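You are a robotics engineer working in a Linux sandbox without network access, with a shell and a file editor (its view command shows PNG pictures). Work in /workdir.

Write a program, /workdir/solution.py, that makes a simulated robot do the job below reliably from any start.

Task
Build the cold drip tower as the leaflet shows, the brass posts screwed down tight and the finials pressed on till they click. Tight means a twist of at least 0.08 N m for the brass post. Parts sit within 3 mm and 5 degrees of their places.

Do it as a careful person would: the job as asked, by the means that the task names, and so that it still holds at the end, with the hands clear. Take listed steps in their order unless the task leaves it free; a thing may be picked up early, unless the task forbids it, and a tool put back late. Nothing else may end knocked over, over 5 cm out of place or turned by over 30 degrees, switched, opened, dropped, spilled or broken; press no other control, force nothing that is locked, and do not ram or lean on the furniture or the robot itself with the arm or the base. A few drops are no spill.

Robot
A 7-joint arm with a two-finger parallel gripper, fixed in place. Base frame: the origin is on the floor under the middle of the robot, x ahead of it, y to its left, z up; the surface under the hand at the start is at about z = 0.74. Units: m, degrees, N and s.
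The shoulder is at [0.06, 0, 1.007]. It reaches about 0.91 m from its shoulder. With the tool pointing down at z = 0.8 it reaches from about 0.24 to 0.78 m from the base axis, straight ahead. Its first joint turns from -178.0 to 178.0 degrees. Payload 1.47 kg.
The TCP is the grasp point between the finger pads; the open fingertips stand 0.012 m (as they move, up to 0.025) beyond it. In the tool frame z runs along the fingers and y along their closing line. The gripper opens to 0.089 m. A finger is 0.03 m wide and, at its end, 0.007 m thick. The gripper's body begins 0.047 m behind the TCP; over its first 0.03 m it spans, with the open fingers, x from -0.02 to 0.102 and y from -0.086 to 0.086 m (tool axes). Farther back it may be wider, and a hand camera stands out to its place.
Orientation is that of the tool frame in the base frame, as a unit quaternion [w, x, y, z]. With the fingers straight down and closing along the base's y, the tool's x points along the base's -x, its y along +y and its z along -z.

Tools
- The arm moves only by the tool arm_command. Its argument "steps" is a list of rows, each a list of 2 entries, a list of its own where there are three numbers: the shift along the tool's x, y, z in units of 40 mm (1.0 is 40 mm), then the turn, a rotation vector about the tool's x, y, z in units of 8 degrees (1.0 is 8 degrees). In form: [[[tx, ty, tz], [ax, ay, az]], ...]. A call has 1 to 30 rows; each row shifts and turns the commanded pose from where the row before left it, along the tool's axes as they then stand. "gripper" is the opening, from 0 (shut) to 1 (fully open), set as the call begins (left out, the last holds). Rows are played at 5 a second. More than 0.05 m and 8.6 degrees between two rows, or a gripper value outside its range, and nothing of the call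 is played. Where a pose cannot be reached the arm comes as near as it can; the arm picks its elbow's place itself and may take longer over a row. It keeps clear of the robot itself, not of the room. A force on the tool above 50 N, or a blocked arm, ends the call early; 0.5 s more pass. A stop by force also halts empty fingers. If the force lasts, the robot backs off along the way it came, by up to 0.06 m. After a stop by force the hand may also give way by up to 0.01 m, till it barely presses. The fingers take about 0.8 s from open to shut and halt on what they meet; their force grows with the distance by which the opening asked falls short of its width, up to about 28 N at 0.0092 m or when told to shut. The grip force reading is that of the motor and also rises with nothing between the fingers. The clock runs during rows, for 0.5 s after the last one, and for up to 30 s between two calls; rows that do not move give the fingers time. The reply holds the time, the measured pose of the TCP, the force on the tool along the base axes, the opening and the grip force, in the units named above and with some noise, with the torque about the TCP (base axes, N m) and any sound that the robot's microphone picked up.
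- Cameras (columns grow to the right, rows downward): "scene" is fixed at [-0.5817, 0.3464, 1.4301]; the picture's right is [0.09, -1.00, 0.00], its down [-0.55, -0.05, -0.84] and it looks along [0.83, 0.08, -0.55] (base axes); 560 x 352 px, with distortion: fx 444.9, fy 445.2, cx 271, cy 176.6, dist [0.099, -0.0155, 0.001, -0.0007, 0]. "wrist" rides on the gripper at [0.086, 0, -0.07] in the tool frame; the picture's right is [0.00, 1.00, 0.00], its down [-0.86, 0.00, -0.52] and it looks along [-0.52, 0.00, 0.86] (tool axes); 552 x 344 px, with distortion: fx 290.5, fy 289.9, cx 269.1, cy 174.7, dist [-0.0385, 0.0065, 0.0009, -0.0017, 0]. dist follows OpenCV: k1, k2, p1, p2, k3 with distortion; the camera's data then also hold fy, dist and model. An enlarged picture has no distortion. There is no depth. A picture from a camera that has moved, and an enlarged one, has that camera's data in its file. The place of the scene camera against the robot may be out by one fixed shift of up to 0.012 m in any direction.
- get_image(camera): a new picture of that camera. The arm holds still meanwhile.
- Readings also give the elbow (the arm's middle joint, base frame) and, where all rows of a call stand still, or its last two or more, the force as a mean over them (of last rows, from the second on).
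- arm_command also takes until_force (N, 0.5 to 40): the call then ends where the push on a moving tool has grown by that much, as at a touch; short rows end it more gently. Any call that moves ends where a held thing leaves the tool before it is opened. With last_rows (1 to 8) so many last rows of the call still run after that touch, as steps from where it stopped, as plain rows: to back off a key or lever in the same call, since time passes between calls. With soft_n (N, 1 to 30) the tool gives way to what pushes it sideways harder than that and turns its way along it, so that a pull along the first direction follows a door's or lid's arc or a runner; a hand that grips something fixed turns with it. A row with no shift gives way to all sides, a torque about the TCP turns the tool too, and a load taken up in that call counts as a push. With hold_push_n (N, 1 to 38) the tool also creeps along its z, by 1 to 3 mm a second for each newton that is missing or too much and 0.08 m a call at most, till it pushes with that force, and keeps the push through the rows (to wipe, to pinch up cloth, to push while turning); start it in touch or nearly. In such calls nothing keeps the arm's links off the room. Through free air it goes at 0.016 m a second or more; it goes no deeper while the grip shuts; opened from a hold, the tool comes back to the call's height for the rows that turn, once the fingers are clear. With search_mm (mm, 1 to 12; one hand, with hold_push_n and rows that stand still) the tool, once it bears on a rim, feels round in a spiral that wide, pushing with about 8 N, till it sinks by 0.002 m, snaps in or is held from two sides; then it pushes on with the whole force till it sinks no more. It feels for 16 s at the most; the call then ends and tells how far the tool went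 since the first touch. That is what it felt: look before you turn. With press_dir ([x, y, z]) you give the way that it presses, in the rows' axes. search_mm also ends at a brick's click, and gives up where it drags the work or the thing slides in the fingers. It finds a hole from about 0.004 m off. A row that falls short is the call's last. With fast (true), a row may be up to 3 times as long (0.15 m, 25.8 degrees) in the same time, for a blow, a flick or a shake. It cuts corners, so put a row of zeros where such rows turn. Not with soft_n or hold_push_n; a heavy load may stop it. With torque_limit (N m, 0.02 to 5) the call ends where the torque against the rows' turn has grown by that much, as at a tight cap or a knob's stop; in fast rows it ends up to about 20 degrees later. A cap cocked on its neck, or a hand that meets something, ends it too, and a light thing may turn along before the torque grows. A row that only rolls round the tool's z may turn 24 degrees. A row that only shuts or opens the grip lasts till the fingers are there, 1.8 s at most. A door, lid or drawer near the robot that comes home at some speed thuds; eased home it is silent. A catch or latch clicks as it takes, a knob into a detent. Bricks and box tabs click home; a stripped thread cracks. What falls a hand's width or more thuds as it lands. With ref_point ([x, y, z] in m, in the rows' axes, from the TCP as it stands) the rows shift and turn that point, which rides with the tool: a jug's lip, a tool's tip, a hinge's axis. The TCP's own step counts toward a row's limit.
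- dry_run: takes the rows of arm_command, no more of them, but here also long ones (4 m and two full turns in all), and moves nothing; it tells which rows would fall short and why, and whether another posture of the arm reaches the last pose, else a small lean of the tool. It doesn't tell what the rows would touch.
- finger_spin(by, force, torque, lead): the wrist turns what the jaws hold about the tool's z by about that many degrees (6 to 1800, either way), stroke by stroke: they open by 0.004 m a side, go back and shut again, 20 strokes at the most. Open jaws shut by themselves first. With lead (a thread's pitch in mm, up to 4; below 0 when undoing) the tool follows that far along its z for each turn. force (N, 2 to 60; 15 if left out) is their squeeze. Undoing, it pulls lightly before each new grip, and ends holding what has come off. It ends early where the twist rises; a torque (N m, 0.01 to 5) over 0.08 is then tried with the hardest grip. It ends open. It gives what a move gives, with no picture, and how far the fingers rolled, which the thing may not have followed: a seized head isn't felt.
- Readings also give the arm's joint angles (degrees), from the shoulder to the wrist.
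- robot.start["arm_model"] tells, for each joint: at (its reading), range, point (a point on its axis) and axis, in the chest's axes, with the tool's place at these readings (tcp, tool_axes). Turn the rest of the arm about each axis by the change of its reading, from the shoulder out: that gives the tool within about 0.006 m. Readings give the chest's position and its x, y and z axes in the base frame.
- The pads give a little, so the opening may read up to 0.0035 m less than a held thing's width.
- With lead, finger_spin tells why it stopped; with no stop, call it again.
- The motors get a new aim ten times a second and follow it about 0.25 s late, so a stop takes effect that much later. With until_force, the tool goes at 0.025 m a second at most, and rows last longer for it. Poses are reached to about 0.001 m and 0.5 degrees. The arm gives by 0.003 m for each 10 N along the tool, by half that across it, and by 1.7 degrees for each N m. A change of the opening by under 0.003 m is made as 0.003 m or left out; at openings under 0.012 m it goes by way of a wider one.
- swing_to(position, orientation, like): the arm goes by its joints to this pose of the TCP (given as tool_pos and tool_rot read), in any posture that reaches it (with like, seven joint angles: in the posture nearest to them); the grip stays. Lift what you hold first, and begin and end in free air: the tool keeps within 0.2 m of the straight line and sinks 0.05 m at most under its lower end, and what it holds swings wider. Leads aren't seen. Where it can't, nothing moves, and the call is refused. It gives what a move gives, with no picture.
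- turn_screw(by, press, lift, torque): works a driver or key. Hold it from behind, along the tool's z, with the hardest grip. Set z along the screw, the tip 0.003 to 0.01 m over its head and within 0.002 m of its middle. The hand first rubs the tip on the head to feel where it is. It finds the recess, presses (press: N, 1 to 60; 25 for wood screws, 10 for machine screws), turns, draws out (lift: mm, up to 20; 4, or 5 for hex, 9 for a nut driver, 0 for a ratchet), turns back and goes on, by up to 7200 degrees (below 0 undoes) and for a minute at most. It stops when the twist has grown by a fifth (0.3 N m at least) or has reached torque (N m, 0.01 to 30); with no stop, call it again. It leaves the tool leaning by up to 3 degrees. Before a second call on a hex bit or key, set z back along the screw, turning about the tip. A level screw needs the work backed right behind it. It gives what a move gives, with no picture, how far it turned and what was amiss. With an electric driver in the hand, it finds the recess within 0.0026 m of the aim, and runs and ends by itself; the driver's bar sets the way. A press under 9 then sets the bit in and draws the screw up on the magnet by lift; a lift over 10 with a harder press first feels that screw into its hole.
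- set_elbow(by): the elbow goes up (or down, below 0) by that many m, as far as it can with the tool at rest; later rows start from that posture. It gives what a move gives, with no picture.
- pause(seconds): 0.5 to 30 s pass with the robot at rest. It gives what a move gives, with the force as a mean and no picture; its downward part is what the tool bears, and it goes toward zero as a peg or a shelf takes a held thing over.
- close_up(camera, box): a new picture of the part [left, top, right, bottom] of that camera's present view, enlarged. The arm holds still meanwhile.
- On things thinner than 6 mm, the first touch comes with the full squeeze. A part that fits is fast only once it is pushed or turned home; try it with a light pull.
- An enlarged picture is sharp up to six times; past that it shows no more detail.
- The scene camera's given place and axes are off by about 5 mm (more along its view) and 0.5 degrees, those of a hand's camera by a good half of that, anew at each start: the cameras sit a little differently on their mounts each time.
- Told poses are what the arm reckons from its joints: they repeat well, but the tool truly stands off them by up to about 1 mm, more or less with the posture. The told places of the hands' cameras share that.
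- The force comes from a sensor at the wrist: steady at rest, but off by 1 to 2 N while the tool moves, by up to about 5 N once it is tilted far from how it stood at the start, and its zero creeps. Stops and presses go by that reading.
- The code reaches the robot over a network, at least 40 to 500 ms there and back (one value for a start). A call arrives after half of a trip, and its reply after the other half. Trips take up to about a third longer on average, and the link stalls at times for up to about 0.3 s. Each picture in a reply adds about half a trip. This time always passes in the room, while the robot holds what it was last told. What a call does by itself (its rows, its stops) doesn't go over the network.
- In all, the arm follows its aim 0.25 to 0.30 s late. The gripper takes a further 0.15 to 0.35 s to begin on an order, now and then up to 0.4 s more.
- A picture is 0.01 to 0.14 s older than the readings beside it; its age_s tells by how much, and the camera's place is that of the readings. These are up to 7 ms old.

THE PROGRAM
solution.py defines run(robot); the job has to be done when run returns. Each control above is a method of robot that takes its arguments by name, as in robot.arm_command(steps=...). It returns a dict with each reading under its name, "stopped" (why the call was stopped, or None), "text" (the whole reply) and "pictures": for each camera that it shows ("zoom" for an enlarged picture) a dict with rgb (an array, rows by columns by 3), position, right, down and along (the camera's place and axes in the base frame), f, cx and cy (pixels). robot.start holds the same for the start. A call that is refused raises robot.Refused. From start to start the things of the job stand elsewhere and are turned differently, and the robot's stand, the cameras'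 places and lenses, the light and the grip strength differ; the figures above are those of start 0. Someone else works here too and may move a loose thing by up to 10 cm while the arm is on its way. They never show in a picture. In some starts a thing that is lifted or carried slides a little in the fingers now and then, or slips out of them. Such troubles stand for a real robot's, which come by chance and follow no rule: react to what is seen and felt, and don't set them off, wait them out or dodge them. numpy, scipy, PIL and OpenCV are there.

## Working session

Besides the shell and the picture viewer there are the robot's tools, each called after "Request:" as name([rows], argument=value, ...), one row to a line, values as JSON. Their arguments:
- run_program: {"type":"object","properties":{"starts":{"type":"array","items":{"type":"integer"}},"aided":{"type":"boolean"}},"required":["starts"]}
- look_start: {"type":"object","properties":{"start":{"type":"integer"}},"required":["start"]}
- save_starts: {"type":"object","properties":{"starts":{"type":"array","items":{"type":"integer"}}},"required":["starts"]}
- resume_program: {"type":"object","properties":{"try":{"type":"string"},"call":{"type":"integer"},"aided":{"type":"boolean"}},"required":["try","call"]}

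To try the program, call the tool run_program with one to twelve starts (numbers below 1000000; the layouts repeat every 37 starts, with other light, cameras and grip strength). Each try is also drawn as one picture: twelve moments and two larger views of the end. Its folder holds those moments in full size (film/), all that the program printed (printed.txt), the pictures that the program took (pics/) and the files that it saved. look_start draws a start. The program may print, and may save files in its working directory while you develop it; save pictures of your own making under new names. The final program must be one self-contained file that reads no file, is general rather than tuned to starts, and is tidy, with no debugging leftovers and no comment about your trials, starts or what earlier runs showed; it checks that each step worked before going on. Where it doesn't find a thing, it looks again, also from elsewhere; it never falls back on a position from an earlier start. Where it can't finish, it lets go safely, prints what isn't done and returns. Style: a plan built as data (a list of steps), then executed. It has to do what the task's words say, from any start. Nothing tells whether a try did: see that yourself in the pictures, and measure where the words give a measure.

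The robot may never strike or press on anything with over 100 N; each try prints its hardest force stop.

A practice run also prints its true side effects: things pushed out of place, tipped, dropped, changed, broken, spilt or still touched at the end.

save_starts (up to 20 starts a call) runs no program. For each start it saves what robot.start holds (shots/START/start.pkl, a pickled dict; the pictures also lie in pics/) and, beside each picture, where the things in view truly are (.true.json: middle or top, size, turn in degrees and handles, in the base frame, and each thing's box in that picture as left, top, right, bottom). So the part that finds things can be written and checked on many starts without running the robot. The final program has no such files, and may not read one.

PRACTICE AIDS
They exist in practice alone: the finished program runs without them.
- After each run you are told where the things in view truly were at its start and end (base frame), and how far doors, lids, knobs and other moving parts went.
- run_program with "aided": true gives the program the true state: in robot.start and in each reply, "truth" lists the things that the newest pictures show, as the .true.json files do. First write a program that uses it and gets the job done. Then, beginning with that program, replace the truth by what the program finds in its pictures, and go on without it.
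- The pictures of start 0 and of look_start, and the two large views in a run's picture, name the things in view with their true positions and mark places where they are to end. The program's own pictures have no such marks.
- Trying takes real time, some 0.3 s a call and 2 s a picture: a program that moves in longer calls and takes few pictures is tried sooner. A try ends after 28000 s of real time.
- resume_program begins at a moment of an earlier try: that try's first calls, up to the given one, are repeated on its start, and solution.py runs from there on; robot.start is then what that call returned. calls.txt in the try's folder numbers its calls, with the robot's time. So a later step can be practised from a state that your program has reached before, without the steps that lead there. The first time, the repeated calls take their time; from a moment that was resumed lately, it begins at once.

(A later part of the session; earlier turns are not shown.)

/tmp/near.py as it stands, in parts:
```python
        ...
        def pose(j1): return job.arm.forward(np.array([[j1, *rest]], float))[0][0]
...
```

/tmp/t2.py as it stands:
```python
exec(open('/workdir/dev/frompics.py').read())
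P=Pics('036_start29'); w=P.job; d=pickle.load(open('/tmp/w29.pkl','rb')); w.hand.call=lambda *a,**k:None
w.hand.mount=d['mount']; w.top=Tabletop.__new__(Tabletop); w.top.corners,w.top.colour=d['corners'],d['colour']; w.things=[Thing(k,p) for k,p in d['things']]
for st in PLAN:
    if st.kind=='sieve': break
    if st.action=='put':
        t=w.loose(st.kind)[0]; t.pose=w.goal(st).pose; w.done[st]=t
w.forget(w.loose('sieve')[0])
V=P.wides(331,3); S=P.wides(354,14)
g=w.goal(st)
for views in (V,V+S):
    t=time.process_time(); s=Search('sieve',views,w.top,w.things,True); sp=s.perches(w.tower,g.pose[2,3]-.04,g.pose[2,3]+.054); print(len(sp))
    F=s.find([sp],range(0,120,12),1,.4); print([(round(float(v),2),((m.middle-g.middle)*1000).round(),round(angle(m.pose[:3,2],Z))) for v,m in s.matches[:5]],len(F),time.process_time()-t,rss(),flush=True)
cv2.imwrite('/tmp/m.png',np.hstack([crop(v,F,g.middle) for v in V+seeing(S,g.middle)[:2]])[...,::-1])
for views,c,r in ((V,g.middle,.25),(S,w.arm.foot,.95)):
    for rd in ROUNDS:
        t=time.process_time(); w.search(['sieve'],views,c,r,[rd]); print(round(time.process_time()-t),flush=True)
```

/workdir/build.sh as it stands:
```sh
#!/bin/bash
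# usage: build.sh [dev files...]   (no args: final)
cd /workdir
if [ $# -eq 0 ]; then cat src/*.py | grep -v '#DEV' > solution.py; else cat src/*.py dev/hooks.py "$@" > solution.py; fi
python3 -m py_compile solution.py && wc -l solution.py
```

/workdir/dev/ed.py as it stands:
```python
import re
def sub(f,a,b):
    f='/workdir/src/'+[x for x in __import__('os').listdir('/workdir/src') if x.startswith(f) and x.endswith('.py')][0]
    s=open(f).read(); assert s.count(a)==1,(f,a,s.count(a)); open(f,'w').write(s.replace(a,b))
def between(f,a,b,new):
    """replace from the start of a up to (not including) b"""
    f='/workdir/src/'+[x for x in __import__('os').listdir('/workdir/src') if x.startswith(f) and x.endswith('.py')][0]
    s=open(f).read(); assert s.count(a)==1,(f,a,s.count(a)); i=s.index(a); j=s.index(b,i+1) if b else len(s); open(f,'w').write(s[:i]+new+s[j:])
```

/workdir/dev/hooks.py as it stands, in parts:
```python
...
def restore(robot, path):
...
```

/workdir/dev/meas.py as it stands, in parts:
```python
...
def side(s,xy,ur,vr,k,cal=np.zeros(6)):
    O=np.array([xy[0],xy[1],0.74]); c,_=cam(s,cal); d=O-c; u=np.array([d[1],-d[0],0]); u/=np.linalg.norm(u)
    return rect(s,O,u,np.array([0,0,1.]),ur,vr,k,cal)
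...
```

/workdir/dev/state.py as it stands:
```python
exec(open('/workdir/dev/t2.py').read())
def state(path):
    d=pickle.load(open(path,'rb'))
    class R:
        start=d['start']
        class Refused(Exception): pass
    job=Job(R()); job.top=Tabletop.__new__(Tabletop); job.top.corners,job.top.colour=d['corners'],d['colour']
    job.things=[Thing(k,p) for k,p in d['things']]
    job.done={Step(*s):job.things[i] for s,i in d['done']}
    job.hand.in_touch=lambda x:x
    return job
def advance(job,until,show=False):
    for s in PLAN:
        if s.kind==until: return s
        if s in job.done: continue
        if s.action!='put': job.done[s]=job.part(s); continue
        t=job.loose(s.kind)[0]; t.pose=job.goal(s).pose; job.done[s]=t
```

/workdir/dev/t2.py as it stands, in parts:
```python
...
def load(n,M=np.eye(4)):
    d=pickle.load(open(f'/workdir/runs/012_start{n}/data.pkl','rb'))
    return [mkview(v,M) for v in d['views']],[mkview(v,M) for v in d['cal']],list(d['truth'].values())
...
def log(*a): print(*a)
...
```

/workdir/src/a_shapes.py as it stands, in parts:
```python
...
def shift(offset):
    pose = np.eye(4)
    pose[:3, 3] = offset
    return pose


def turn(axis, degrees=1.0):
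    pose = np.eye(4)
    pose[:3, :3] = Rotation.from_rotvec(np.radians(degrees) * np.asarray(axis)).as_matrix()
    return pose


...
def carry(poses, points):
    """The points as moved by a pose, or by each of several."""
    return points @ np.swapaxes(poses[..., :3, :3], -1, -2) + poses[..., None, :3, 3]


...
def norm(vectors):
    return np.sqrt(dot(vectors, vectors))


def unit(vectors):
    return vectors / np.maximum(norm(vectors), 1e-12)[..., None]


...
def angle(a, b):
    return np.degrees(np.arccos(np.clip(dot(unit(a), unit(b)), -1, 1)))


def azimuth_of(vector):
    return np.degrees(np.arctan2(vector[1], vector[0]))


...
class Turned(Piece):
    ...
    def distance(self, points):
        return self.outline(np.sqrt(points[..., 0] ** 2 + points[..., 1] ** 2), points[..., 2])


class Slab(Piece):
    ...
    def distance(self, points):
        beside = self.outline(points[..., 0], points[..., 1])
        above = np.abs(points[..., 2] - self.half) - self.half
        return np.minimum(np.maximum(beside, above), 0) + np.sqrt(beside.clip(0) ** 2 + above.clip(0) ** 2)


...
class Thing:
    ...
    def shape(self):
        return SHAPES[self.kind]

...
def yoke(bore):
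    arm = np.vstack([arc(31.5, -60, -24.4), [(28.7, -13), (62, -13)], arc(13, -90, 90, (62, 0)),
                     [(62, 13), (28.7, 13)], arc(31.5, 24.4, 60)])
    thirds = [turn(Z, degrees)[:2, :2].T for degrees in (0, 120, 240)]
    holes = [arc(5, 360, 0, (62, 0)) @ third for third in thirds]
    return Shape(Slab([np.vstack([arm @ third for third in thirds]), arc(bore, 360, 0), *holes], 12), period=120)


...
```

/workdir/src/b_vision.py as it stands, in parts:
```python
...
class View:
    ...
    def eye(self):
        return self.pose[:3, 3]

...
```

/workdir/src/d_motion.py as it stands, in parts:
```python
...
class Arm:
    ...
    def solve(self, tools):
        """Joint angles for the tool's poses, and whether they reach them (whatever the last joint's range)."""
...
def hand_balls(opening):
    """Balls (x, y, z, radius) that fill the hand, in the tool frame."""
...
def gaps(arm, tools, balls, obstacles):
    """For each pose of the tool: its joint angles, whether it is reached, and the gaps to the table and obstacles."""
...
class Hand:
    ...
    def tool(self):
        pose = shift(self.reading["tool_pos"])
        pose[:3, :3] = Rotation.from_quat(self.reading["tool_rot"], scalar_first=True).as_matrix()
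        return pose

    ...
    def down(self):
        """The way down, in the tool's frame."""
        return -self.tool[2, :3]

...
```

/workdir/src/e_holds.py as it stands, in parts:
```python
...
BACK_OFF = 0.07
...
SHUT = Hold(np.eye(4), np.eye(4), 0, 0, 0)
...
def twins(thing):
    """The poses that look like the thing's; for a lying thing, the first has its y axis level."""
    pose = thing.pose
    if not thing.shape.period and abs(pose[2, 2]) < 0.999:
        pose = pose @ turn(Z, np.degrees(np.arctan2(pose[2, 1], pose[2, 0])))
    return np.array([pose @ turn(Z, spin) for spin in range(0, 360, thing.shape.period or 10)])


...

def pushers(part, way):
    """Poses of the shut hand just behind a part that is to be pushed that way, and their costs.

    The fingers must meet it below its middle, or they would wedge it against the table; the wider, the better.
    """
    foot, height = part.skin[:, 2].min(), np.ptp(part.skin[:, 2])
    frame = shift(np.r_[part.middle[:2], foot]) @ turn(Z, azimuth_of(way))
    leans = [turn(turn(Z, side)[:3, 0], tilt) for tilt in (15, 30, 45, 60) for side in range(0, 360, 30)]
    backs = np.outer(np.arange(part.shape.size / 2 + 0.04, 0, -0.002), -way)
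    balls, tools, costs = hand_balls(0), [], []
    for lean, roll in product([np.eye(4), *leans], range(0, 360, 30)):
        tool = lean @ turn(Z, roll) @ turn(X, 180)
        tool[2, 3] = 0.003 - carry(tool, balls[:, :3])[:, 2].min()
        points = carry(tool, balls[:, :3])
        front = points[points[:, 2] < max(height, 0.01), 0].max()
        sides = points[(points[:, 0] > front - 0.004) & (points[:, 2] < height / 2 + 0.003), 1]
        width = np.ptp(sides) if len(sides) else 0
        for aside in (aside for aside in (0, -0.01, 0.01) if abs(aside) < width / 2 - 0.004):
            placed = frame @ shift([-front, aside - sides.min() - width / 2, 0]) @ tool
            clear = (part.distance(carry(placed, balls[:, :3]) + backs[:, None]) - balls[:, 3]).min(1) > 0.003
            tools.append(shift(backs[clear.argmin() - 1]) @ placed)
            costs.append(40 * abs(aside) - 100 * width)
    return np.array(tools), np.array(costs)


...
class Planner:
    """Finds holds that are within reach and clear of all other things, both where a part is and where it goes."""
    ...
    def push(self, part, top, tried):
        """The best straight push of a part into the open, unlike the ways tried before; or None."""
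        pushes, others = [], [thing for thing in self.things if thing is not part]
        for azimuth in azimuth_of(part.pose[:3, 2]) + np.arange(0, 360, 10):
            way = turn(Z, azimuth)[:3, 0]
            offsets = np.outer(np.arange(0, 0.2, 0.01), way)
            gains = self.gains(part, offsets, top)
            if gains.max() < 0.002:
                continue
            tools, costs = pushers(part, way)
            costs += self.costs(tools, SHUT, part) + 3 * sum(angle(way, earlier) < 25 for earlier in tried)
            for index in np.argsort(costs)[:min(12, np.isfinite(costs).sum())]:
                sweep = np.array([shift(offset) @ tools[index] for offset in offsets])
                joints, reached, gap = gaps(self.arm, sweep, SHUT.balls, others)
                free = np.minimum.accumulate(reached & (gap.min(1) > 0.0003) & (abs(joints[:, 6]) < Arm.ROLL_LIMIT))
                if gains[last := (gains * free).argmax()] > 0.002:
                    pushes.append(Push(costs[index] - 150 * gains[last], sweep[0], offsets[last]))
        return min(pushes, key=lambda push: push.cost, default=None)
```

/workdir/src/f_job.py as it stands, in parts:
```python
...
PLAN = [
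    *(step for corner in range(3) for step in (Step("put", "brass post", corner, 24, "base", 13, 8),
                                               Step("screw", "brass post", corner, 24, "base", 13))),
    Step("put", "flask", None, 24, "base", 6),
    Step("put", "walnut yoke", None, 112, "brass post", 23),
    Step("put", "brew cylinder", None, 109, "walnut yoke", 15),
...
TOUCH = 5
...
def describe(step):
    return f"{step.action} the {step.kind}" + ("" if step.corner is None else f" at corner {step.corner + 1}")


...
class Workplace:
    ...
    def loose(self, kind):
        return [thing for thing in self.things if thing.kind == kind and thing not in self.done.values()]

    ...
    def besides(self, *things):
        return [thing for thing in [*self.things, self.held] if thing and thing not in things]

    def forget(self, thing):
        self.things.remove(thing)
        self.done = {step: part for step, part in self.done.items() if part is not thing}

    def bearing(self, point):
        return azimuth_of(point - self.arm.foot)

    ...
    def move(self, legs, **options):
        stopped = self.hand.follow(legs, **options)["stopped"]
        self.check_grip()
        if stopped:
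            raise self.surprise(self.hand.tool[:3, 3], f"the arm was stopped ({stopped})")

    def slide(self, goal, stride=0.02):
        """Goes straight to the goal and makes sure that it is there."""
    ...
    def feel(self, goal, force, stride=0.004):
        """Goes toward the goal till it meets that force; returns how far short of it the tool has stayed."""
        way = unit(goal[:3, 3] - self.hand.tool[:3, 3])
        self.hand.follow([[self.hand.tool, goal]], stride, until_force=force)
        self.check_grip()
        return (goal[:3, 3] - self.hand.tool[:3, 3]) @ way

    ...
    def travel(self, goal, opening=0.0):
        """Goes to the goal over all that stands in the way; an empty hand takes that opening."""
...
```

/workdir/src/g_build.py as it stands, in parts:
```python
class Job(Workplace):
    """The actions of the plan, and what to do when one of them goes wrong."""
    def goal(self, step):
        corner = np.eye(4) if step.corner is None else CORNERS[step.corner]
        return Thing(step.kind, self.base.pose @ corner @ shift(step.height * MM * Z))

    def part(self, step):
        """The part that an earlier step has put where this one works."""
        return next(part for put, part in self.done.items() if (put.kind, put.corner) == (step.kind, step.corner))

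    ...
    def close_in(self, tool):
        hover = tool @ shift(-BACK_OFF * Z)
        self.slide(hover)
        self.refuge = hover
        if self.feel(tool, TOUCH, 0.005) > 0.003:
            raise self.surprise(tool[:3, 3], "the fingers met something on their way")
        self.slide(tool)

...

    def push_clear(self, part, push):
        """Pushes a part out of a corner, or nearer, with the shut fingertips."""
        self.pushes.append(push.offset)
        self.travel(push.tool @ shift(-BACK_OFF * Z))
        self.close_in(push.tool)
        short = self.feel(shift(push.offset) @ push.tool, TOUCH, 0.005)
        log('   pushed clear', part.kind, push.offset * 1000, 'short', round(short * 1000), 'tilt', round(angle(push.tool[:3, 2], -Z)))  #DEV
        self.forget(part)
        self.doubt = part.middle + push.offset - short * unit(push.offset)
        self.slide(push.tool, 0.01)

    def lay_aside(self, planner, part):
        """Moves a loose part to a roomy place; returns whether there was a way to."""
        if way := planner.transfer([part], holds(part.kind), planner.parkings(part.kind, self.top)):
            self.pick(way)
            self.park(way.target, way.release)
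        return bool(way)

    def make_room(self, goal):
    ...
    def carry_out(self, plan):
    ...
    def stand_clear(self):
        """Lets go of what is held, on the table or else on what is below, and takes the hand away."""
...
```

```bash
cd /workdir; grep -n -A14 "STEP put the maple" runs/044_start106/log.txt | head -40 | cut -c1-170; grep -n -A12 "STEP put the maple" runs/044_start69/log.txt | head -14 | cut -c1-170; ls runs/044_start106/s | sort -n | tail -12 | tr '\n' ' '
```

```text
172:STEP put the maple yoke t 858.7 real 796 calls 375
173-  way 8.46 to goal tilts [40, 40] 0.026000000000000002
174-   confirm maple yoke 0.89 [-0.36 -1.47  0.  ]
175-      truth-est v/051_pick_mapleyoke [13.89 -6.18 -0.  ] tilt 0 0.0
176-   gripped 0.0 0.026000000000000002 [0.4, 0.2, 0.0]
177-TROUBLE the fingers didn't close on the maple yoke as meant
178:STEP put the maple yoke t 885.8 real 817 calls 386
179-   confirm maple yoke -0.07 [ 0.08  0.6  -0.  ]
180- search maple yoke 0.7 0 0 [0.88, 0.88, 0.87]
181-TROUBLE there was no room to take the maple yoke to its place
182:STEP put the maple yoke t 913.7 real 850 calls 413
183-   tower 0.87 0.87 [-0.17 -0.    0.  ] [-0.   -0.   -0.06]
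184-   confirm leaflet 0.72 [ 0.16 -2.09  0.  ]
185-   confirm rack 0.96 [-0.13 -0.32 -0.  ]
186-   confirm cup 0.93 [-0.26  0.01 -0.  ]
187-   confirm lid 0.9 [-0.52  0.56 -0.  ]
188-   confirm valve 0.86 [-0.59 -0.28 -0.  ]
189-   confirm finial 0.76 [-0.65  0.55 -1.13]
190-   built brass post [0.83]
191-   built brass post [0.76]
192-   built brass post [0.79]
193-   built walnut yoke [0.6]
194-   built spreader [0.88]
195-   built black post [0.69]
196-   built black post [0.69]
--
199:STEP put the maple yoke t 948.3 real 888 calls 435
200-   tower 0.87 0.88 [-0.07  0.13  0.  ] [-0. -0. -0.]
201-   confirm leaflet 0.71 [ 0.14  0.06 -0.  ]
202-   confirm rack 0.96 [-0.09 -0.18 -0.  ]
203-   confirm cup 0.93 [ 0.    0.01 -0.  ]
204-   confirm lid 0.9 [-0.08 -0.1  -0.  ]
205-   confirm valve 0.86 [ 0.03 -0.01  0.  ]
206-   confirm finial 0.76 [ 0.15 -0.28  0.27]
207-   built brass post [0.83]
208-   built brass post [0.76]
209-   built brass post [0.81]
210-   built walnut yoke [0.61]
211-   built spreader [0.87]
212-   built black post [0.7]
173:STEP put the maple yoke t 1008.3 real 908 calls 375
174-  way 7.79 to goal tilts [40, 40] 0.026000000000000002
175-   confirm maple yoke 0.89 [ 0.72  0.41 -0.  ]
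176-      truth-est v/051_pick_mapleyoke [13.59 -9.04  0.  ] tilt 0 0.0
177-   gripped 0.0259 0.026000000000000002 [0.4, 0.0, 0.3]
178-   carry 5 21.08
179-   in hand 0.67 [ 0.13 -0.03  0.23] [-0.1 -0.2  0.1]
180-      truth-est v/052_hand_mapleyoke [-7.16 14.14 -0.34] tilt 0 0.4
181-   seat [0.97 0.92 0.83] [-0.36 -0.54  0.  ]
182-   touch -0.0 [ 0.28 -0.32 -0.04] [0.5, 0.1, 1.5] stopped in row 12: the force on the tool changed by as much as was asked; the commanded pose now lies on the row's l
183-   centred [ 0.28 -0.32 -0.04] [0.5, 0.1, 1.5]
184-   sighting maple yoke 0.68 [ 0.38 -0.38  0.08] 0.3
185-      truth-est v/054_check_mapleyoke [-7.51 13.74 -0.08] tilt 0 0.3
355.pkl 375.pkl 386.pkl 413.pkl 435.pkl 457.pkl 479.pkl 502.pkl 524.pkl 547.pkl 569.pkl 593.pkl 
```

```bash
cd /workdir && cat > /tmp/e.py <<'E'
exec(open('/workdir/dev/ed.py').read())
between('e','''        for aside in (aside for aside in (0, -0.01, 0.01) if abs(aside) < width / 2 - 0.004):''','''    return np.array(tools), np.array(costs)''',
'''        for aside in (aside for aside in asides if min(abs(aside), 0.01) < width / 2 - 0.004):
            placed = frame @ shift([-front, aside - sides.min() - width / 2, 0]) @ tool
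            clear = (part.distance(carry(placed, balls[:, :3]) + backs[:, None]) - balls[:, 3]).min(1) > 0.003
            tools.append(shift(backs[clear.argmin() - 1]) @ placed)
            costs.append(np.inf if clear.all() else 40 * abs(aside) - 100 * width)
''')
sub('e','''    balls, tools, costs = hand_balls(0), [], []
''','''    asides = (0, -0.055, 0.055) if part.shape.period else (0, -0.01, 0.01)
    balls, tools, costs = hand_balls(0), [], []
''')
E
python3 /tmp/e.py; cat > /tmp/y32.py <<'E'
exec(open('/workdir/dev/state.py').read())
job=state('/workdir/runs/044_start106/s/413.pkl'); s=advance(job,'maple yoke'); y=job.loose('maple yoke')[0]; g=job.goal(s); p0=y.pose.copy()
print(y.pose[:3,3],norm(y.middle-job.arm.foot),job.bearing(y.middle),azimuth_of(y.pose[:3,0]))
for d in ([0,0,0],[-0.01,0.01,0],[-0.02,0.02,0],[0.01,-0.01,0],[0.02,-0.02,0]):
    y.pose=shift(d)@p0
    t0=time.time(); p=Planner(job.arm,job.things).push(y,job.top,[]); print(d,'   push',p and (round(p.cost,1),p.offset,round(angle(p.tool[:3,2],-Z)),carry(p.tool,np.array([0.025*Z]))-y.middle,job.arm.solve(p.tool[None])[0].round()),round(time.time()-t0,1))
way=unit((job.arm.foot-y.middle)*[1,1,0]); y.pose=p0
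T,c=pushers(y,way); print(len(T),np.unique(c.round(1),return_counts=True))
j,re,gp=gaps(job.arm,T,SHUT.balls,job.besides(y))
for i in np.flatnonzero(re&np.isfinite(c)): print(c[i].round(1),round(angle(T[i,:3,2],-Z)),j[i].round(),gp[i].min().round(4),carry(T[i],np.array([0.025*Z]))-y.middle,Planner(job.arm,job.things).costs(T[i:i+1],SHUT,y))
E
python3 /tmp/y32.py
```

```text
[ 0.7657 -0.5507  0.74  ] 0.8950338564814245 -37.95539664821525 87.64792078887233
[0, 0, 0]    push None 2.2
[-0.01, 0.01, 0]    push None 2.1
[-0.02, 0.02, 0]    push None 2.2
[0.01, -0.01, 0]    push None 2.2
[0.02, -0.02, 0]    push None 2.2
168 (array([-3.2, -2.5, -2.4, -2.3, -2.1, -1.7, -1.6, -1.5, -1.4, -1.3, -1.1, -1. , -0.9,  inf]), array([20,  2,  4,  4,  4, 10, 14,  4, 21, 10, 17, 22,  6, 30]))
```

```bash
cd /workdir && cat > /tmp/e.py <<'E'
exec(open('/workdir/dev/ed.py').read())
sub('e','''in asides if min(abs(aside), 0.01) < width''','''in (0, -0.01, 0.01) if abs(aside) < width''')
sub('e','''np.inf if clear.all() else 40''','''40''')
sub('e','''    asides = (0, -0.055, 0.055) if part.shape.period else (0, -0.01, 0.01)
''','')
E
python3 /tmp/e.py; diff -r src /tmp/src_bak10; cat > /tmp/force.py <<'E'

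_way_to = Job.way_to
def _w(self, goal, without=None):
    if goal.kind == 'maple yoke' and any(norm(p.middle - self.arm.foot) > 0.81 for p in self.loose(goal.kind)): return None
    return _way_to(self, goal, without)
Job.way_to = _w
def run(robot):
    job = restore(robot, '/workdir/runs/044_start69/s/375.pkl')
    job.carry_out(PLAN[:15])
    job.stand_clear()
    print('left', [describe(step) for step in PLAN[:15] if step not in job.done])
E
./build.sh /tmp/force.py
```

```text
diff -r src/e_holds.py /tmp/src_bak10/e_holds.py
15c15
< YOKE_GRIPS = [Grip(at(7, out) @ turn(Z, yaw), 26, 4, cost=cost) for out, cost in ((47, 0), (57, 2)) for yaw in (0, 180)]
---
> YOKE_GRIPS = [Grip(at(7, 47), 26, 4), Grip(at(7, 47) @ turn(Z, 180), 26, 4)]
34d33
< EASY_REACH = 0.76
76,77c75
<     leans = range(-180, 180, 5 if SHAPES[kind].period else 15)
<     choice = [Hold.of(*variant) for variant in product(GRIPS[kind], leans, (0, -10, 10))]
---
>     choice = [Hold.of(*variant) for variant in product(GRIPS[kind], range(-180, 180, 15), (0, -10, 10))]
215c213
<         """How much handier the part lies after each of a row of shifts; none from where it would meet something."""
---
>         """How much more room the part has after each of a row of shifts; none from where it would meet something."""
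222d219
<         room -= 0.5 * (norm(part.middle + offsets - self.arm.foot) - EASY_REACH).clip(0)
diff -r src/g_build.py /tmp/src_bak10/g_build.py
168c168
<         """Pushes a part out of a corner, or nearer, with the shut fingertips."""
---
>         """Pushes a part out of a corner with the shut fingertips."""
192c192
<         neighbours = sorted((thing for thing in apart if apart[thing] < 0.09), key=apart.get)
---
>         neighbours = sorted((thing for thing in apart if apart[thing] < 0.1), key=apart.get)
2105 solution.py
```

Request:
resume_program(try="044_start69", call=375, aided=true)

```text
start 69: the program ran to its end; ended at 1629 s after 327 calls; force stops 0; side effects: none; picture: runs/045_start69/film.png
truly, at the start (base frame, m): black post middle [0.681, 0.278, 0.816], turned -93.0 degrees; black post middle [0.677, 0.208, 0.816], turned -93.0 degrees; black post middle [0.673, 0.138, 0.816], turned -93.0 degrees; walnut yoke middle [0.625, -0.316, 0.746], turned -87.0 degrees; maple yoke middle [0.738, -0.492, 0.746], turned -119.0 degrees; amber flask middle [0.389, -0.048, 0.776], turned -4.0 degrees; brew cylinder middle [0.508, -0.298, 0.774], turned 143.0 degrees; steel sieve middle [0.427, -0.463, 0.761], turned 168.0 degrees; china spreader middle [0.406, -0.28, 0.748], turned -77.0 degrees; drip valve middle [0.436, -0.213, 0.764], turned 90.0 degrees; water cylinder middle [0.458, 0.427, 0.774], turned -58.0 degrees; walnut lid middle [0.454, 0.212, 0.754], turned 31.0 degrees; brass post middle [0.616, 0.282, 0.807], turned -93.0 degrees; brass finial middle [0.75, 0.079, 0.75], turned -136.0 degrees; brass post middle [0.612, 0.212, 0.807], turned -93.0 degrees; brass finial middle [0.709, 0.37, 0.75], turned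 121.0 degrees
truly, at the end (base frame, m): black post middle [0.622, -0.09, 0.928], turned 41.0 degrees; black post middle [0.529, -0.037, 0.928], turned -106.0 degrees; walnut yoke middle [0.576, -0.089, 0.858], turned -89.0 degrees; maple yoke middle [0.765, -0.496, 0.746], turned -111.0 degrees; amber flask middle [0.56, -0.09, 0.8], turned 4.0 degrees; drip valve middle [0.436, -0.213, 0.764], turned 90.0 degrees; walnut lid middle [0.454, 0.212, 0.754], turned 31.0 degrees; brass post middle [0.529, -0.036, 0.82], turned -113.0 degrees; brass post middle [0.529, -0.144, 0.82], turned -124.0 degrees; brass post middle [0.622, -0.09, 0.82], turned -109.0 degrees; brass finial middle [0.366, 0.169, 0.75], turned -133.0 degrees; tower base middle [0.56, -0.09, 0.758], turned -90.0 degrees
Trying to put the maple yoke: there was no room to take the maple yoke to its place.
Trying to put the maple yoke: there was no room to take the maple yoke to its place.
Trying to put the maple yoke: there was no room to take the maple yoke to its place.
Trying to put the maple yoke: there was no room to take the maple yoke to its place.
Trying to put the maple yoke: there was no room to take the maple yoke to its place.
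Trying to put the maple yoke: there was no room to take the maple yoke to its place.
Trying to put the maple yoke: there was no room to take the maple yoke to its place.
Trying to put the maple yoke: there was no room to take the maple yoke to its place.
Trying to put the maple yoke: there was no room to take the maple yoke to its place.
Trying to put the maple yoke: there was no room to take the maple yoke to its place.
left ['put the maple yoke']
```

```bash
cd /workdir; grep -E "pushed clear|TROUBLE|slide miss|search maple|HEARD" runs/045_start69/log.txt | cut -c1-170
```

```text
   pushed clear maple yoke [-49.23  34.3    0.  ] short 60 tilt 45
TROUBLE there was no room to take the maple yoke to its place
 search maple yoke 0.7 0 0 [0.89, 0.89, 0.89]
   slide miss 0.0022 [-38.5  70.7  -0.9  51.3  55.6  30.7  72.2]
   pushed clear maple yoke [-169.36  -86.13    0.  ] short 188 tilt 45
TROUBLE there was no room to take the maple yoke to its place
 search maple yoke 0.7 0 0 [0.89, 0.89, 0.89]
   pushed clear maple yoke [ -6.91 109.78   0.  ] short 108 tilt 45
TROUBLE there was no room to take the maple yoke to its place
 search maple yoke 0.7 0 0 [0.89, 0.89, 0.89]
   pushed clear maple yoke [-59.92  36.19   0.  ] short 0 tilt 45
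TROUBLE there was no room to take the maple yoke to its place
 search maple yoke 0.7 0 0 [0.89, 0.89, 0.89]
   pushed clear maple yoke [-164.26  -73.62    0.  ] short 175 tilt 45
TROUBLE there was no room to take the maple yoke to its place
 search maple yoke 0.7 0 0 [0.89, 0.89, 0.89]
   pushed clear maple yoke [-15.03 119.05   0.  ] short 2 tilt 45
TROUBLE there was no room to take the maple yoke to its place
 search maple yoke 0.7 0 0 [0.88, 0.88, 0.88, 0.27, 0.25, 0.23]
   pushed clear maple yoke [-65.12  46.47   0.  ] short 78 tilt 45
TROUBLE there was no room to take the maple yoke to its place
 search maple yoke 0.7 0 0 [0.89, 0.89, 0.89]
   pushed clear maple yoke [-175.99  -71.6     0.  ] short 1 tilt 45
TROUBLE there was no room to take the maple yoke to its place
 search maple yoke 0.7 0 0 [0.88, 0.88, 0.88]
   slide miss 0.0021 [-33.2  74.   -3.6  48.1 -41.2  20.7 -91.6]
   pushed clear maple yoke [ -6.01 129.86   0.  ] short 126 tilt 45
TROUBLE there was no room to take the maple yoke to its place
 search maple yoke 0.7 0 0 [0.89, 0.89, 0.89]
   slide miss 0.002 [-32.1  74.9  -8.4  46.7  55.8  22.7  88.9]
   pushed clear maple yoke [-145.48  -36.54    0.  ] short 147 tilt 45
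TROUBLE there was no room to take the maple yoke to its place
```

View /workdir/runs/045_start69/film.png

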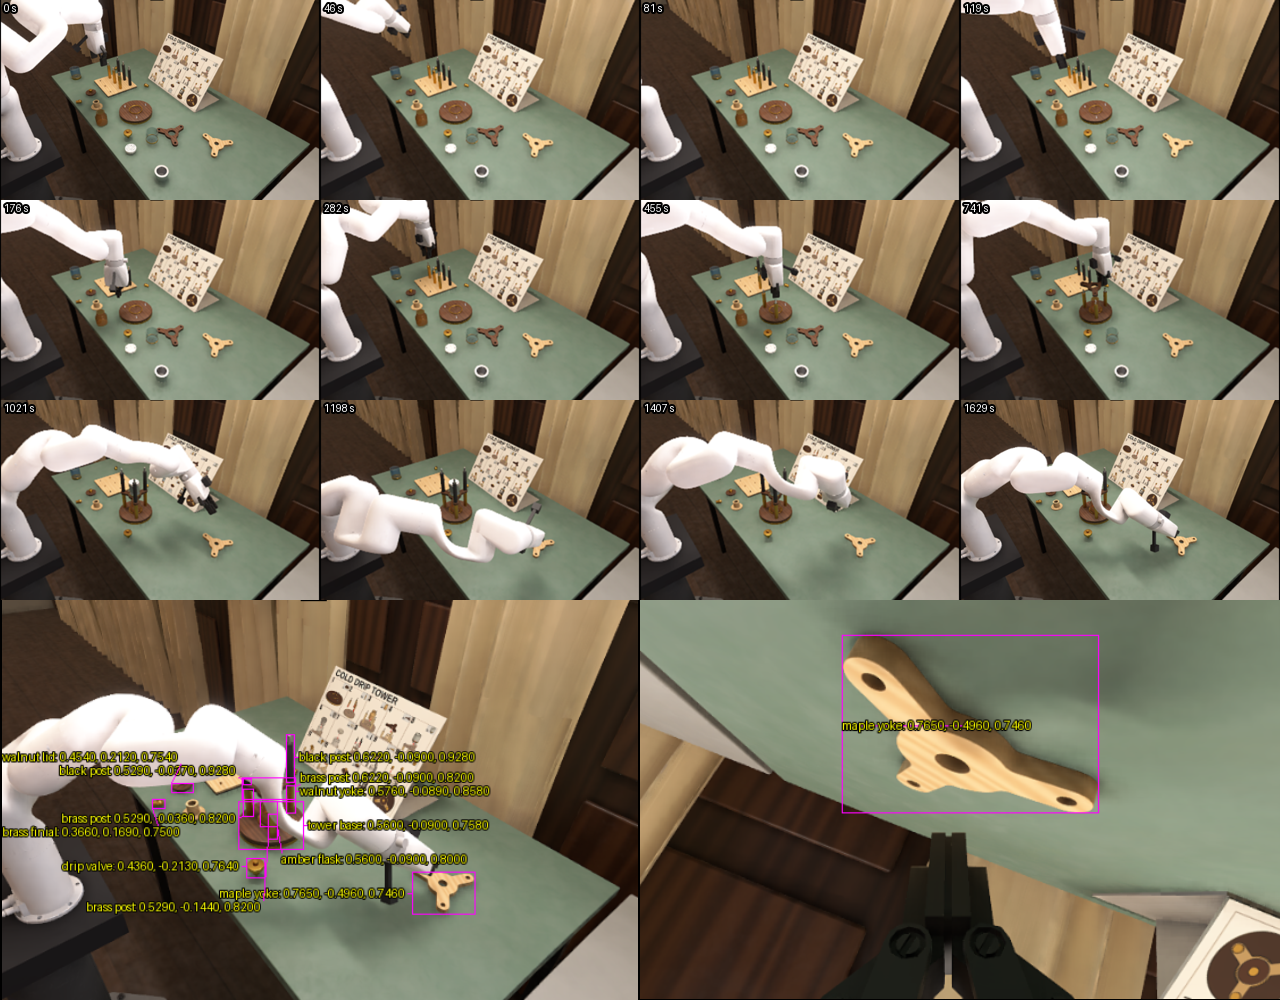

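```bash
cd /workdir && cat > /tmp/y32.py <<'E'
exec(open('/workdir/dev/state.py').read())
for n in sorted(int(x[:-4]) for x in os.listdir('/workdir/runs/045_start69/s')):
    job=state(f'/workdir/runs/045_start69/s/{n}.pkl'); d=pickle.load(open(f'/workdir/runs/045_start69/s/{n}.pkl','rb')); print(n,d['doubt'],d['refuge'][:3,:3].T.round(2).tolist())
import glob
for p in sorted(glob.glob('/workdir/runs/045_start69/again*')):
    d=pickle.load(open(p,'rb')); print(p[-8:],[(q[:3,3],round(azimuth_of(q[:3,0]))%120) for k,q in d['things'] if k=='maple yoke'])
E
python3 /tmp/y32.py
```

```text
388 [ 0.7236 -0.4833  0.746 ] [[-0.71, 0.34, -0.61], [0.63, 0.69, -0.35], [0.3, -0.64, -0.71]]
424 [ 0.727  -0.4877  0.746 ] [[-0.64, -0.47, -0.61], [-0.31, 0.88, -0.35], [0.71, -0.04, -0.71]]
458 [ 0.7313 -0.4799  0.746 ] [[0.08, 0.79, -0.61], [0.92, 0.18, 0.35], [0.39, -0.59, -0.71]]
492 [ 0.6694 -0.4506  0.746 ] [[-0.73, 0.29, -0.61], [0.59, 0.73, -0.35], [0.34, -0.62, -0.71]]
526 [ 0.7325 -0.4905  0.746 ] [[-0.66, -0.43, -0.61], [-0.26, 0.9, -0.35], [0.7, -0.07, -0.71]]
561 [ 0.7258 -0.3661  0.746 ] [[0.03, 0.79, -0.61], [0.9, 0.24, 0.35], [0.43, -0.56, -0.71]]
596 [ 0.7376 -0.4889  0.746 ] [[-0.71, 0.35, -0.61], [0.64, 0.68, -0.35], [0.29, -0.64, -0.71]]
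632 [ 0.5693 -0.5626  0.746 ] [[-0.67, -0.41, -0.61], [-0.23, 0.91, -0.35], [0.7, -0.1, -0.71]]
666 [ 0.7485 -0.4842  0.746 ] [[0.09, 0.79, -0.61], [0.92, 0.17, 0.35], [0.38, -0.6, -0.71]]
701 [ 0.743  -0.4936  0.746 ] [[-0.73, -0.31, -0.61], [-0.1, 0.93, -0.35], [0.68, -0.19, -0.71]]
n414.pkl [(array([ 0.729 , -0.4867,  0.74  ]), 92)]
n449.pkl [(array([ 0.7315, -0.4816,  0.74  ]), 92)]
n484.pkl [(array([ 0.7292, -0.4867,  0.74  ]), 92)]
n518.pkl [(array([ 0.7372, -0.4884,  0.74  ]), 97)]
n551.pkl [(array([ 0.7406, -0.4836,  0.74  ]), 97)]
n587.pkl [(array([ 0.739 , -0.4899,  0.74  ]), 99)]
n622.pkl [(array([ 0.7441, -0.4915,  0.74  ]), 100)]
n657.pkl [(array([ 0.7487, -0.4883,  0.74  ]), 98)]
n691.pkl [(array([ 0.7464, -0.4927,  0.74  ]), 100)]
```

```bash
cd /workdir && cat > /tmp/e.py <<'E'
exec(open('/workdir/dev/ed.py').read())
sub('e','''costs.append(40 * abs(aside) - 100 * width)''','''costs.append(40 * abs(aside) - 100 * width if clear.argmin() else np.inf)''')
E
python3 /tmp/e.py; cat > /tmp/y32.py <<'E'
exec(open('/workdir/dev/state.py').read())
job=state('/workdir/runs/043_start32/s/137.pkl'); s=advance(job,'maple yoke'); y=job.loose('maple yoke')[0]; g=job.goal(s); p0=y.pose.copy()
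for d in ([0,0,0],[0.002,-0.002,0],[0.005,-0.005,0],[0.02,-0.02,0],[0.04,-0.04,0]):
    y.pose=shift(d)@p0
    t0=time.time(); p=Planner(job.arm,job.things).push(y,job.top,[]); print('   push',p and (round(p.cost,1),p.offset,round(angle(p.tool[:3,2],-Z)),carry(p.tool,np.array([0.025*Z]))-y.middle,job.arm.solve(p.tool[None])[0].round()),round(time.time()-t0,1))
E
python3 /tmp/y32.py
```

```text
   push (np.float64(-3.1), array([-0.1137, -0.0383,  0.    ]), 45, array([[0.0525, 0.0095, 0.007 ]]), array([[-36.,  77.,   0.,  43.,  45.,  24.,   0.]])) 3.7
   push (np.float64(-3.1), array([-0.1232, -0.0415,  0.    ]), 45, array([[0.0525, 0.0095, 0.007 ]]), array([[-36.,  79.,   0.,  40.,  43.,  25.,   2.]])) 3.0
   push (np.float64(-3.1), array([-0.1327, -0.0446,  0.    ]), 45, array([[0.0517, 0.0178, 0.0093]]), array([[-35.,  77.,   0.,  42.,  44.,  24., -88.]])) 3.0
   push (np.float64(1.7), array([-0.0625, -0.0499,  0.    ]), 45, array([[0.0434, 0.0277, 0.002 ]]), array([[-32.,  82.,   0.,  36., -37.,  23., -41.]])) 2.7
   push None 2.5
```

```bash
cd /workdir && ./build.sh /tmp/force.py
```

```text
2105 solution.py
```

Request:
resume_program(try="044_start69", call=375, aided=true)

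```text
start 69: the program ran to its end; ended at 1210 s after 100 calls; force stops 0; side effects: none; picture: runs/046_start69/film.png
truly, at the start (base frame, m): black post middle [0.681, 0.278, 0.816], turned -93.0 degrees; black post middle [0.677, 0.208, 0.816], turned -93.0 degrees; black post middle [0.673, 0.138, 0.816], turned -93.0 degrees; walnut yoke middle [0.625, -0.316, 0.746], turned -87.0 degrees; maple yoke middle [0.738, -0.492, 0.746], turned -119.0 degrees; amber flask middle [0.389, -0.048, 0.776], turned -4.0 degrees; brew cylinder middle [0.508, -0.298, 0.774], turned 143.0 degrees; steel sieve middle [0.427, -0.463, 0.761], turned 168.0 degrees; china spreader middle [0.406, -0.28, 0.748], turned -77.0 degrees; drip valve middle [0.436, -0.213, 0.764], turned 90.0 degrees; water cylinder middle [0.458, 0.427, 0.774], turned -58.0 degrees; walnut lid middle [0.454, 0.212, 0.754], turned 31.0 degrees; brass post middle [0.616, 0.282, 0.807], turned -93.0 degrees; brass finial middle [0.75, 0.079, 0.75], turned -136.0 degrees; brass post middle [0.612, 0.212, 0.807], turned -93.0 degrees; brass finial middle [0.709, 0.37, 0.75], turned 121.0 degrees
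truly, at the end (base frame, m): black post middle [0.622, -0.09, 0.928], turned 41.0 degrees; black post middle [0.529, -0.143, 0.928], turned -133.0 degrees; black post middle [0.529, -0.037, 0.928], turned -106.0 degrees; walnut yoke middle [0.576, -0.089, 0.858], turned -89.0 degrees; maple yoke middle [0.552, -0.077, 0.975], turned 30.0 degrees; amber flask middle [0.56, -0.09, 0.8], turned 4.0 degrees; brew cylinder middle [0.56, -0.09, 0.884], turned 167.0 degrees; steel sieve middle [0.56, -0.09, 0.906], turned -149.0 degrees; china spreader middle [0.559, -0.09, 0.928], turned -24.0 degrees; drip valve middle [0.436, -0.213, 0.764], turned 90.0 degrees; water cylinder middle [0.458, 0.427, 0.774], turned -58.0 degrees; walnut lid middle [0.454, 0.212, 0.754], turned 31.0 degrees; brass post middle [0.529, -0.036, 0.82], turned -113.0 degrees; brass post middle [0.529, -0.144, 0.82], turned -124.0 degrees; brass finial middle [0.709, 0.37, 0.75], turned 121.0 degrees; brass post middle [0.622, -0.09, 0.82], turned -109.0 degrees
Trying to put the maple yoke: there was no room to take the maple yoke to its place.
Trying to put the maple yoke: there was no room to take the maple yoke to its place.
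left []
```

```bash
cd /workdir; cat runs/046_start69/log.txt | cut -c1-170 | head -40; sed -i 's/045_start69/046_start69/g' /tmp/y32.py; python3 - <<'E'
import glob,pickle,numpy as np
for p in sorted(glob.glob('/workdir/runs/046_start69/again*')):
    d=pickle.load(open(p,'rb')); print(p[-8:],[(q[:3,3],round(np.degrees(np.arctan2(q[1,0],q[0,0])))%120) for k,q in d['things'] if k=='maple yoke'])
E
grep -E "yoke|way " runs/044_start*/log.txt | grep -A1 "STEP put the .* yoke" | grep way | cut -c1-120
```

```text
STEP put the maple yoke t 1010.4 real 1 calls 376
   pushed clear maple yoke [-135.79  -63.72    0.  ] short 47 tilt 45
   slide miss 0.0022 [-34.6  77.7  -6.   40.2  55.   32.   -9.4]
TROUBLE there was no room to take the maple yoke to its place
STEP put the maple yoke t 1043.5 real 26 calls 387
 search maple yoke 0.7 0 0 [0.89, 0.89, 0.89]
   pushed clear maple yoke [-31.47  62.53   0.  ] short 0 tilt 45
TROUBLE there was no room to take the maple yoke to its place
STEP put the maple yoke t 1098.3 real 68 calls 418
 search maple yoke 0.7 0 0 [0.92, 0.92, 0.92, 0.26, 0.24, 0.21]
  way 3.37 to goal tilts [20, 20] 0.026000000000000002
   confirm maple yoke 0.88 [-0.14  0.13  0.  ]
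      truth-est v/001_pick_mapleyoke [13.26 -8.88  0.  ] tilt 0 0.0
   gripped 0.0259 0.026000000000000002 [0.5, 0.2, 3.6]
   carry 5 20.58
   in hand 0.87 [ 0.09 -0.16 -0.14] [-0.2 -0.4 -0. ]
      truth-est v/002_hand_mapleyoke [-8.01 13.81 -1.04] tilt 0 0.3
   seat [0.91 0.89 0.83] [-0.2  -0.48  0.  ]
   touch 1.0 [0.74 0.32 1.02] [1.0, 0.0, 0.8] stopped in row 13: the force on the tool changed by as much as was asked; the commanded pose now lies on the row's line, as 
   centred [ 0.14 -0.48  1.42] [0.3, 0.3, 2.3]
   sighting maple yoke 0.78 [-0.44  0.01 -0.13] 0.7
      truth-est v/004_check_mapleyoke [-7.67 12.38  0.13] tilt 0 0.7
   tower 0.83 0.84 [-0.06 -0.24  0.  ] [-0.   -0.    0.15]
   confirm cup 0.91 [-0.13  0.18  0.  ]
   confirm lid 0.88 [-0.19  0.18  0.  ]
   confirm valve 0.84 [-0.3   0.26 -0.  ]
   confirm finial 0.74 [-0.03 -0.    0.61]
   built brass post [0.7]
   built brass post [0.82]
   built brass post [0.84]
   built walnut yoke [0.63]
   built black post [0.64]
   built black post [0.61]
   built black post [0.64]
   built maple yoke [0.71]
n412.pkl [(array([ 0.71929956, -0.47809769,  0.74      ]), 91)]
n442.pkl [(array([ 0.69587574, -0.42224733,  0.74      ]), 89)]
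runs/044_start106/log.txt:  way 1.14 to goal tilts [0, 0] 0.026000000000000002
runs/044_start106/log.txt:  way 8.46 to goal tilts [40, 40] 0.026000000000000002
runs/044_start29/log.txt:  way 1.16 to goal tilts [0, 0] 0.026000000000000002
runs/044_start29/log.txt:  way 1.83 to goal tilts [0, 0] 0.026000000000000002
runs/044_start32/log.txt:  way 1.14 to goal tilts [0, 0] 0.026000000000000002
runs/044_start32/log.txt:  way 8.8 to goal tilts [40, 40] 0.026000000000000002
runs/044_start33/log.txt:  way 1.09 to goal tilts [0, 0] 0.026000000000000002
runs/044_start33/log.txt:  way 1.13 to goal tilts [0, 0] 0.026000000000000002
runs/044_start34/log.txt:  way 1.23 to goal tilts [0, 0] 0.026000000000000002
runs/044_start34/log.txt:  way 3.17 to goal tilts [20, 20] 0.026000000000000002
runs/044_start69/log.txt:  way 1.08 to goal tilts [0, 0] 0.026000000000000002
runs/044_start69/log.txt:  way 7.79 to goal tilts [40, 40] 0.026000000000000002
```

```bash
cd /workdir && cp -r src /tmp/src_bak11 && cat > /tmp/e.py <<'E'
exec(open('/workdir/dev/ed.py').read())
sub('e','''def pushers(part, way):''','''@cache
def stances():
    """Orientations of the tool, from upright to leaning far to any side."""
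    leans = [turn(turn(Z, side)[:3, 0], tilt) for tilt in (15, 30, 45, 60) for side in range(0, 360, 30)]
    return [lean @ turn(Z, roll) @ turn(X, 180) for lean, roll in product([np.eye(4), *leans], range(0, 360, 30))]


def pressers(yoke, way):
    """Poses of the shut hand on top of a yoke that is to be drawn that way, and their costs: it should lead."""
    spots = yoke.middle + 0.047 * twins(yoke)[:, :3, 0] + yoke.shape.height / 2 * Z
    balls, tools, costs = hand_balls(0), [], []
    for tool in turn(Z, azimuth_of(way)) @ stances():
        points = carry(tool, balls[:, :3])
        tip = points[points[:, 2] < points[:, 2].min() + 0.0005].mean(0)
        tools += [shift(spot - tip) @ tool for spot in spots]
        costs += [50 * (yoke.middle - spot) @ way for spot in spots]
    return np.array(tools), np.array(costs)


def pushers(part, way):''')
sub('e','''    leans = [turn(turn(Z, side)[:3, 0], tilt) for tilt in (15, 30, 45, 60) for side in range(0, 360, 30)]
    backs =''','''    backs =''')
sub('e','''    for lean, roll in product([np.eye(4), *leans], range(0, 360, 30)):
        tool = lean @ turn(Z, roll) @ turn(X, 180)
        tool[2, 3] = 0.003 - carry(tool, balls[:, :3])[:, 2].min()
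''','''    for stance in stances():
        tool = shift((0.003 - carry(stance, balls[:, :3])[:, 2].min()) * Z) @ stance
''')
sub('e','''tools, costs = pushers(part, way)''','''tools, costs = (pressers if part.shape.period else pushers)(part, way)''')
between('g','''    def push_clear(''','''    def lay_aside''','''    def push_clear(self, part, push):
        """Gets a part into the open with the shut fingertips: a round one is pushed, a flat one drawn under them."""
        hand, end = self.hand, shift(push.offset) @ push.tool
        self.pushes.append(push.offset)
        self.travel(push.tool @ shift(-BACK_OFF * Z))
        self.close_in(push.tool)
        if part.shape.period:
            self.move([[hand.tool, end]], stride=0.003, hold_push_n=TOUCH, press_dir=hand.down.tolist())
            log('   drawn', (hand.tool[:3, 3] - end[:3, 3]) * 1000, hand.reading['force'])  #DEV
            self.slide(shift(0.015 * Z) @ end)
        else:
            self.feel(end, TOUCH, 0.005)
        log('   pushed clear', part.kind, push.offset * 1000, 'short', (end[:3, 3] - hand.tool[:3, 3]) * 1000, 'tilt', round(angle(push.tool[:3, 2], -Z)))  #DEV
        self.forget(part)
        self.doubt = part.middle + hand.tool[:3, 3] - push.tool[:3, 3]
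        self.slide(shift(0.015 * bool(part.shape.period) * Z) @ push.tool, 0.01)

''')
E
python3 /tmp/e.py; cat > /tmp/y32.py <<'E'
exec(open('/workdir/dev/state.py').read())
job=state('/workdir/runs/044_start106/s/413.pkl'); s=advance(job,'maple yoke'); y=job.loose('maple yoke')[0]; g=job.goal(s); p0=y.pose.copy()
for d in ([0,0,0],[-0.02,0.02,0],[-0.04,0.065,0],[0.01,-0.01,0],[0.02,-0.02,0]):
    y.pose=shift(d)@p0
    t0=time.time(); p=Planner(job.arm,job.things).push(y,job.top,[]); print(d,'   push',p and (round(p.cost,1),p.offset,round(angle(p.tool[:3,2],-Z)),carry(p.tool,np.array([0.025*Z]))-y.middle,job.arm.solve(p.tool[None])[0].round()),round(time.time()-t0,1))
E
python3 /tmp/y32.py; sed -i "s#044_start69/s/375#044_start106/s/386#" /tmp/force.py; ./build.sh /tmp/force.py
```

```text
[0, 0, 0]    push (np.float64(-7.1), array([-0.0793,  0.1273,  0.    ]), 45, array([[-0.0014,  0.0329,  0.016 ]]), array([[-34.,  85.,   0.,  27., -36.,  30., -70.]])) 9.5
[-0.02, 0.02, 0]    push (np.float64(-7.3), array([-0.0485,  0.1206,  0.    ]), 45, array([[0.0071, 0.0462, 0.011 ]]), array([[-38.,  72.,   0.,  50.,  52.,  26.,  19.]])) 10.7
[-0.04, 0.065, 0]    push (np.float64(-5.5), array([-0.0186,  0.0881,  0.    ]), 30, array([[0.0158, 0.0406, 0.0146]]), array([[-35.,  65.,   0.,  58.,  17.,  29.,   1.]])) 13.1
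[0.01, -0.01, 0]    push (np.float64(-5.2), array([-0.1782,  0.0253,  0.    ]), 60, array([[0.0105, 0.0561, 0.0183]]), array([[-38.,  87.,   0.,  27.,  72.,  27.,  34.]])) 6.5
[0.02, -0.02, 0]    push None 6.0
2128 solution.py
```

Request:
resume_program(try="044_start106", call=386, aided=true)

```text
start 106: the program ran to its end; ended at 1053 s after 98 calls; force stops 0; side effects: none; picture: runs/047_start106/film.png
truly, at the start (base frame, m): black post middle [0.681, 0.278, 0.816], turned -93.0 degrees; black post middle [0.677, 0.208, 0.816], turned -93.0 degrees; black post middle [0.673, 0.138, 0.816], turned -93.0 degrees; walnut yoke middle [0.625, -0.316, 0.746], turned -87.0 degrees; maple yoke middle [0.738, -0.492, 0.746], turned -119.0 degrees; amber flask middle [0.389, -0.048, 0.776], turned -4.0 degrees; brew cylinder middle [0.508, -0.298, 0.774], turned 143.0 degrees; steel sieve middle [0.427, -0.463, 0.761], turned 168.0 degrees; china spreader middle [0.406, -0.28, 0.748], turned -77.0 degrees; drip valve middle [0.436, -0.213, 0.764], turned 90.0 degrees; water cylinder middle [0.458, 0.427, 0.774], turned -58.0 degrees; walnut lid middle [0.454, 0.212, 0.754], turned 31.0 degrees; brass post middle [0.616, 0.282, 0.807], turned -93.0 degrees; brass finial middle [0.75, 0.079, 0.75], turned -136.0 degrees; brass post middle [0.612, 0.212, 0.807], turned -93.0 degrees; brass finial middle [0.709, 0.37, 0.75], turned 121.0 degrees
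truly, at the end (base frame, m): black post middle [0.529, -0.143, 0.928], turned 132.0 degrees; black post middle [0.53, -0.036, 0.928], turned -115.0 degrees; black post middle [0.623, -0.09, 0.928], turned -112.0 degrees; walnut yoke middle [0.577, -0.09, 0.858], turned -90.0 degrees; maple yoke middle [0.554, -0.076, 0.975], turned 30.0 degrees; amber flask middle [0.561, -0.09, 0.8], turned 4.0 degrees; brew cylinder middle [0.561, -0.089, 0.884], turned 171.0 degrees; steel sieve middle [0.561, -0.09, 0.906], turned -153.0 degrees; china spreader middle [0.56, -0.09, 0.928], turned -25.0 degrees; drip valve middle [0.436, -0.213, 0.764], turned 90.0 degrees; water cylinder middle [0.458, 0.427, 0.774], turned -58.0 degrees; walnut lid middle [0.454, 0.212, 0.754], turned 31.0 degrees; brass post middle [0.622, -0.09, 0.82], turned -123.0 degrees; brass finial middle [0.75, 0.079, 0.75], turned -136.0 degrees; brass post middle [0.529, -0.036, 0.82], turned -103.0 degrees; brass finial middle [0.709, 0.37, 0.75], turned 121.0 degrees
Trying to put the maple yoke: there was no room to take the maple yoke to its place.
left []
```

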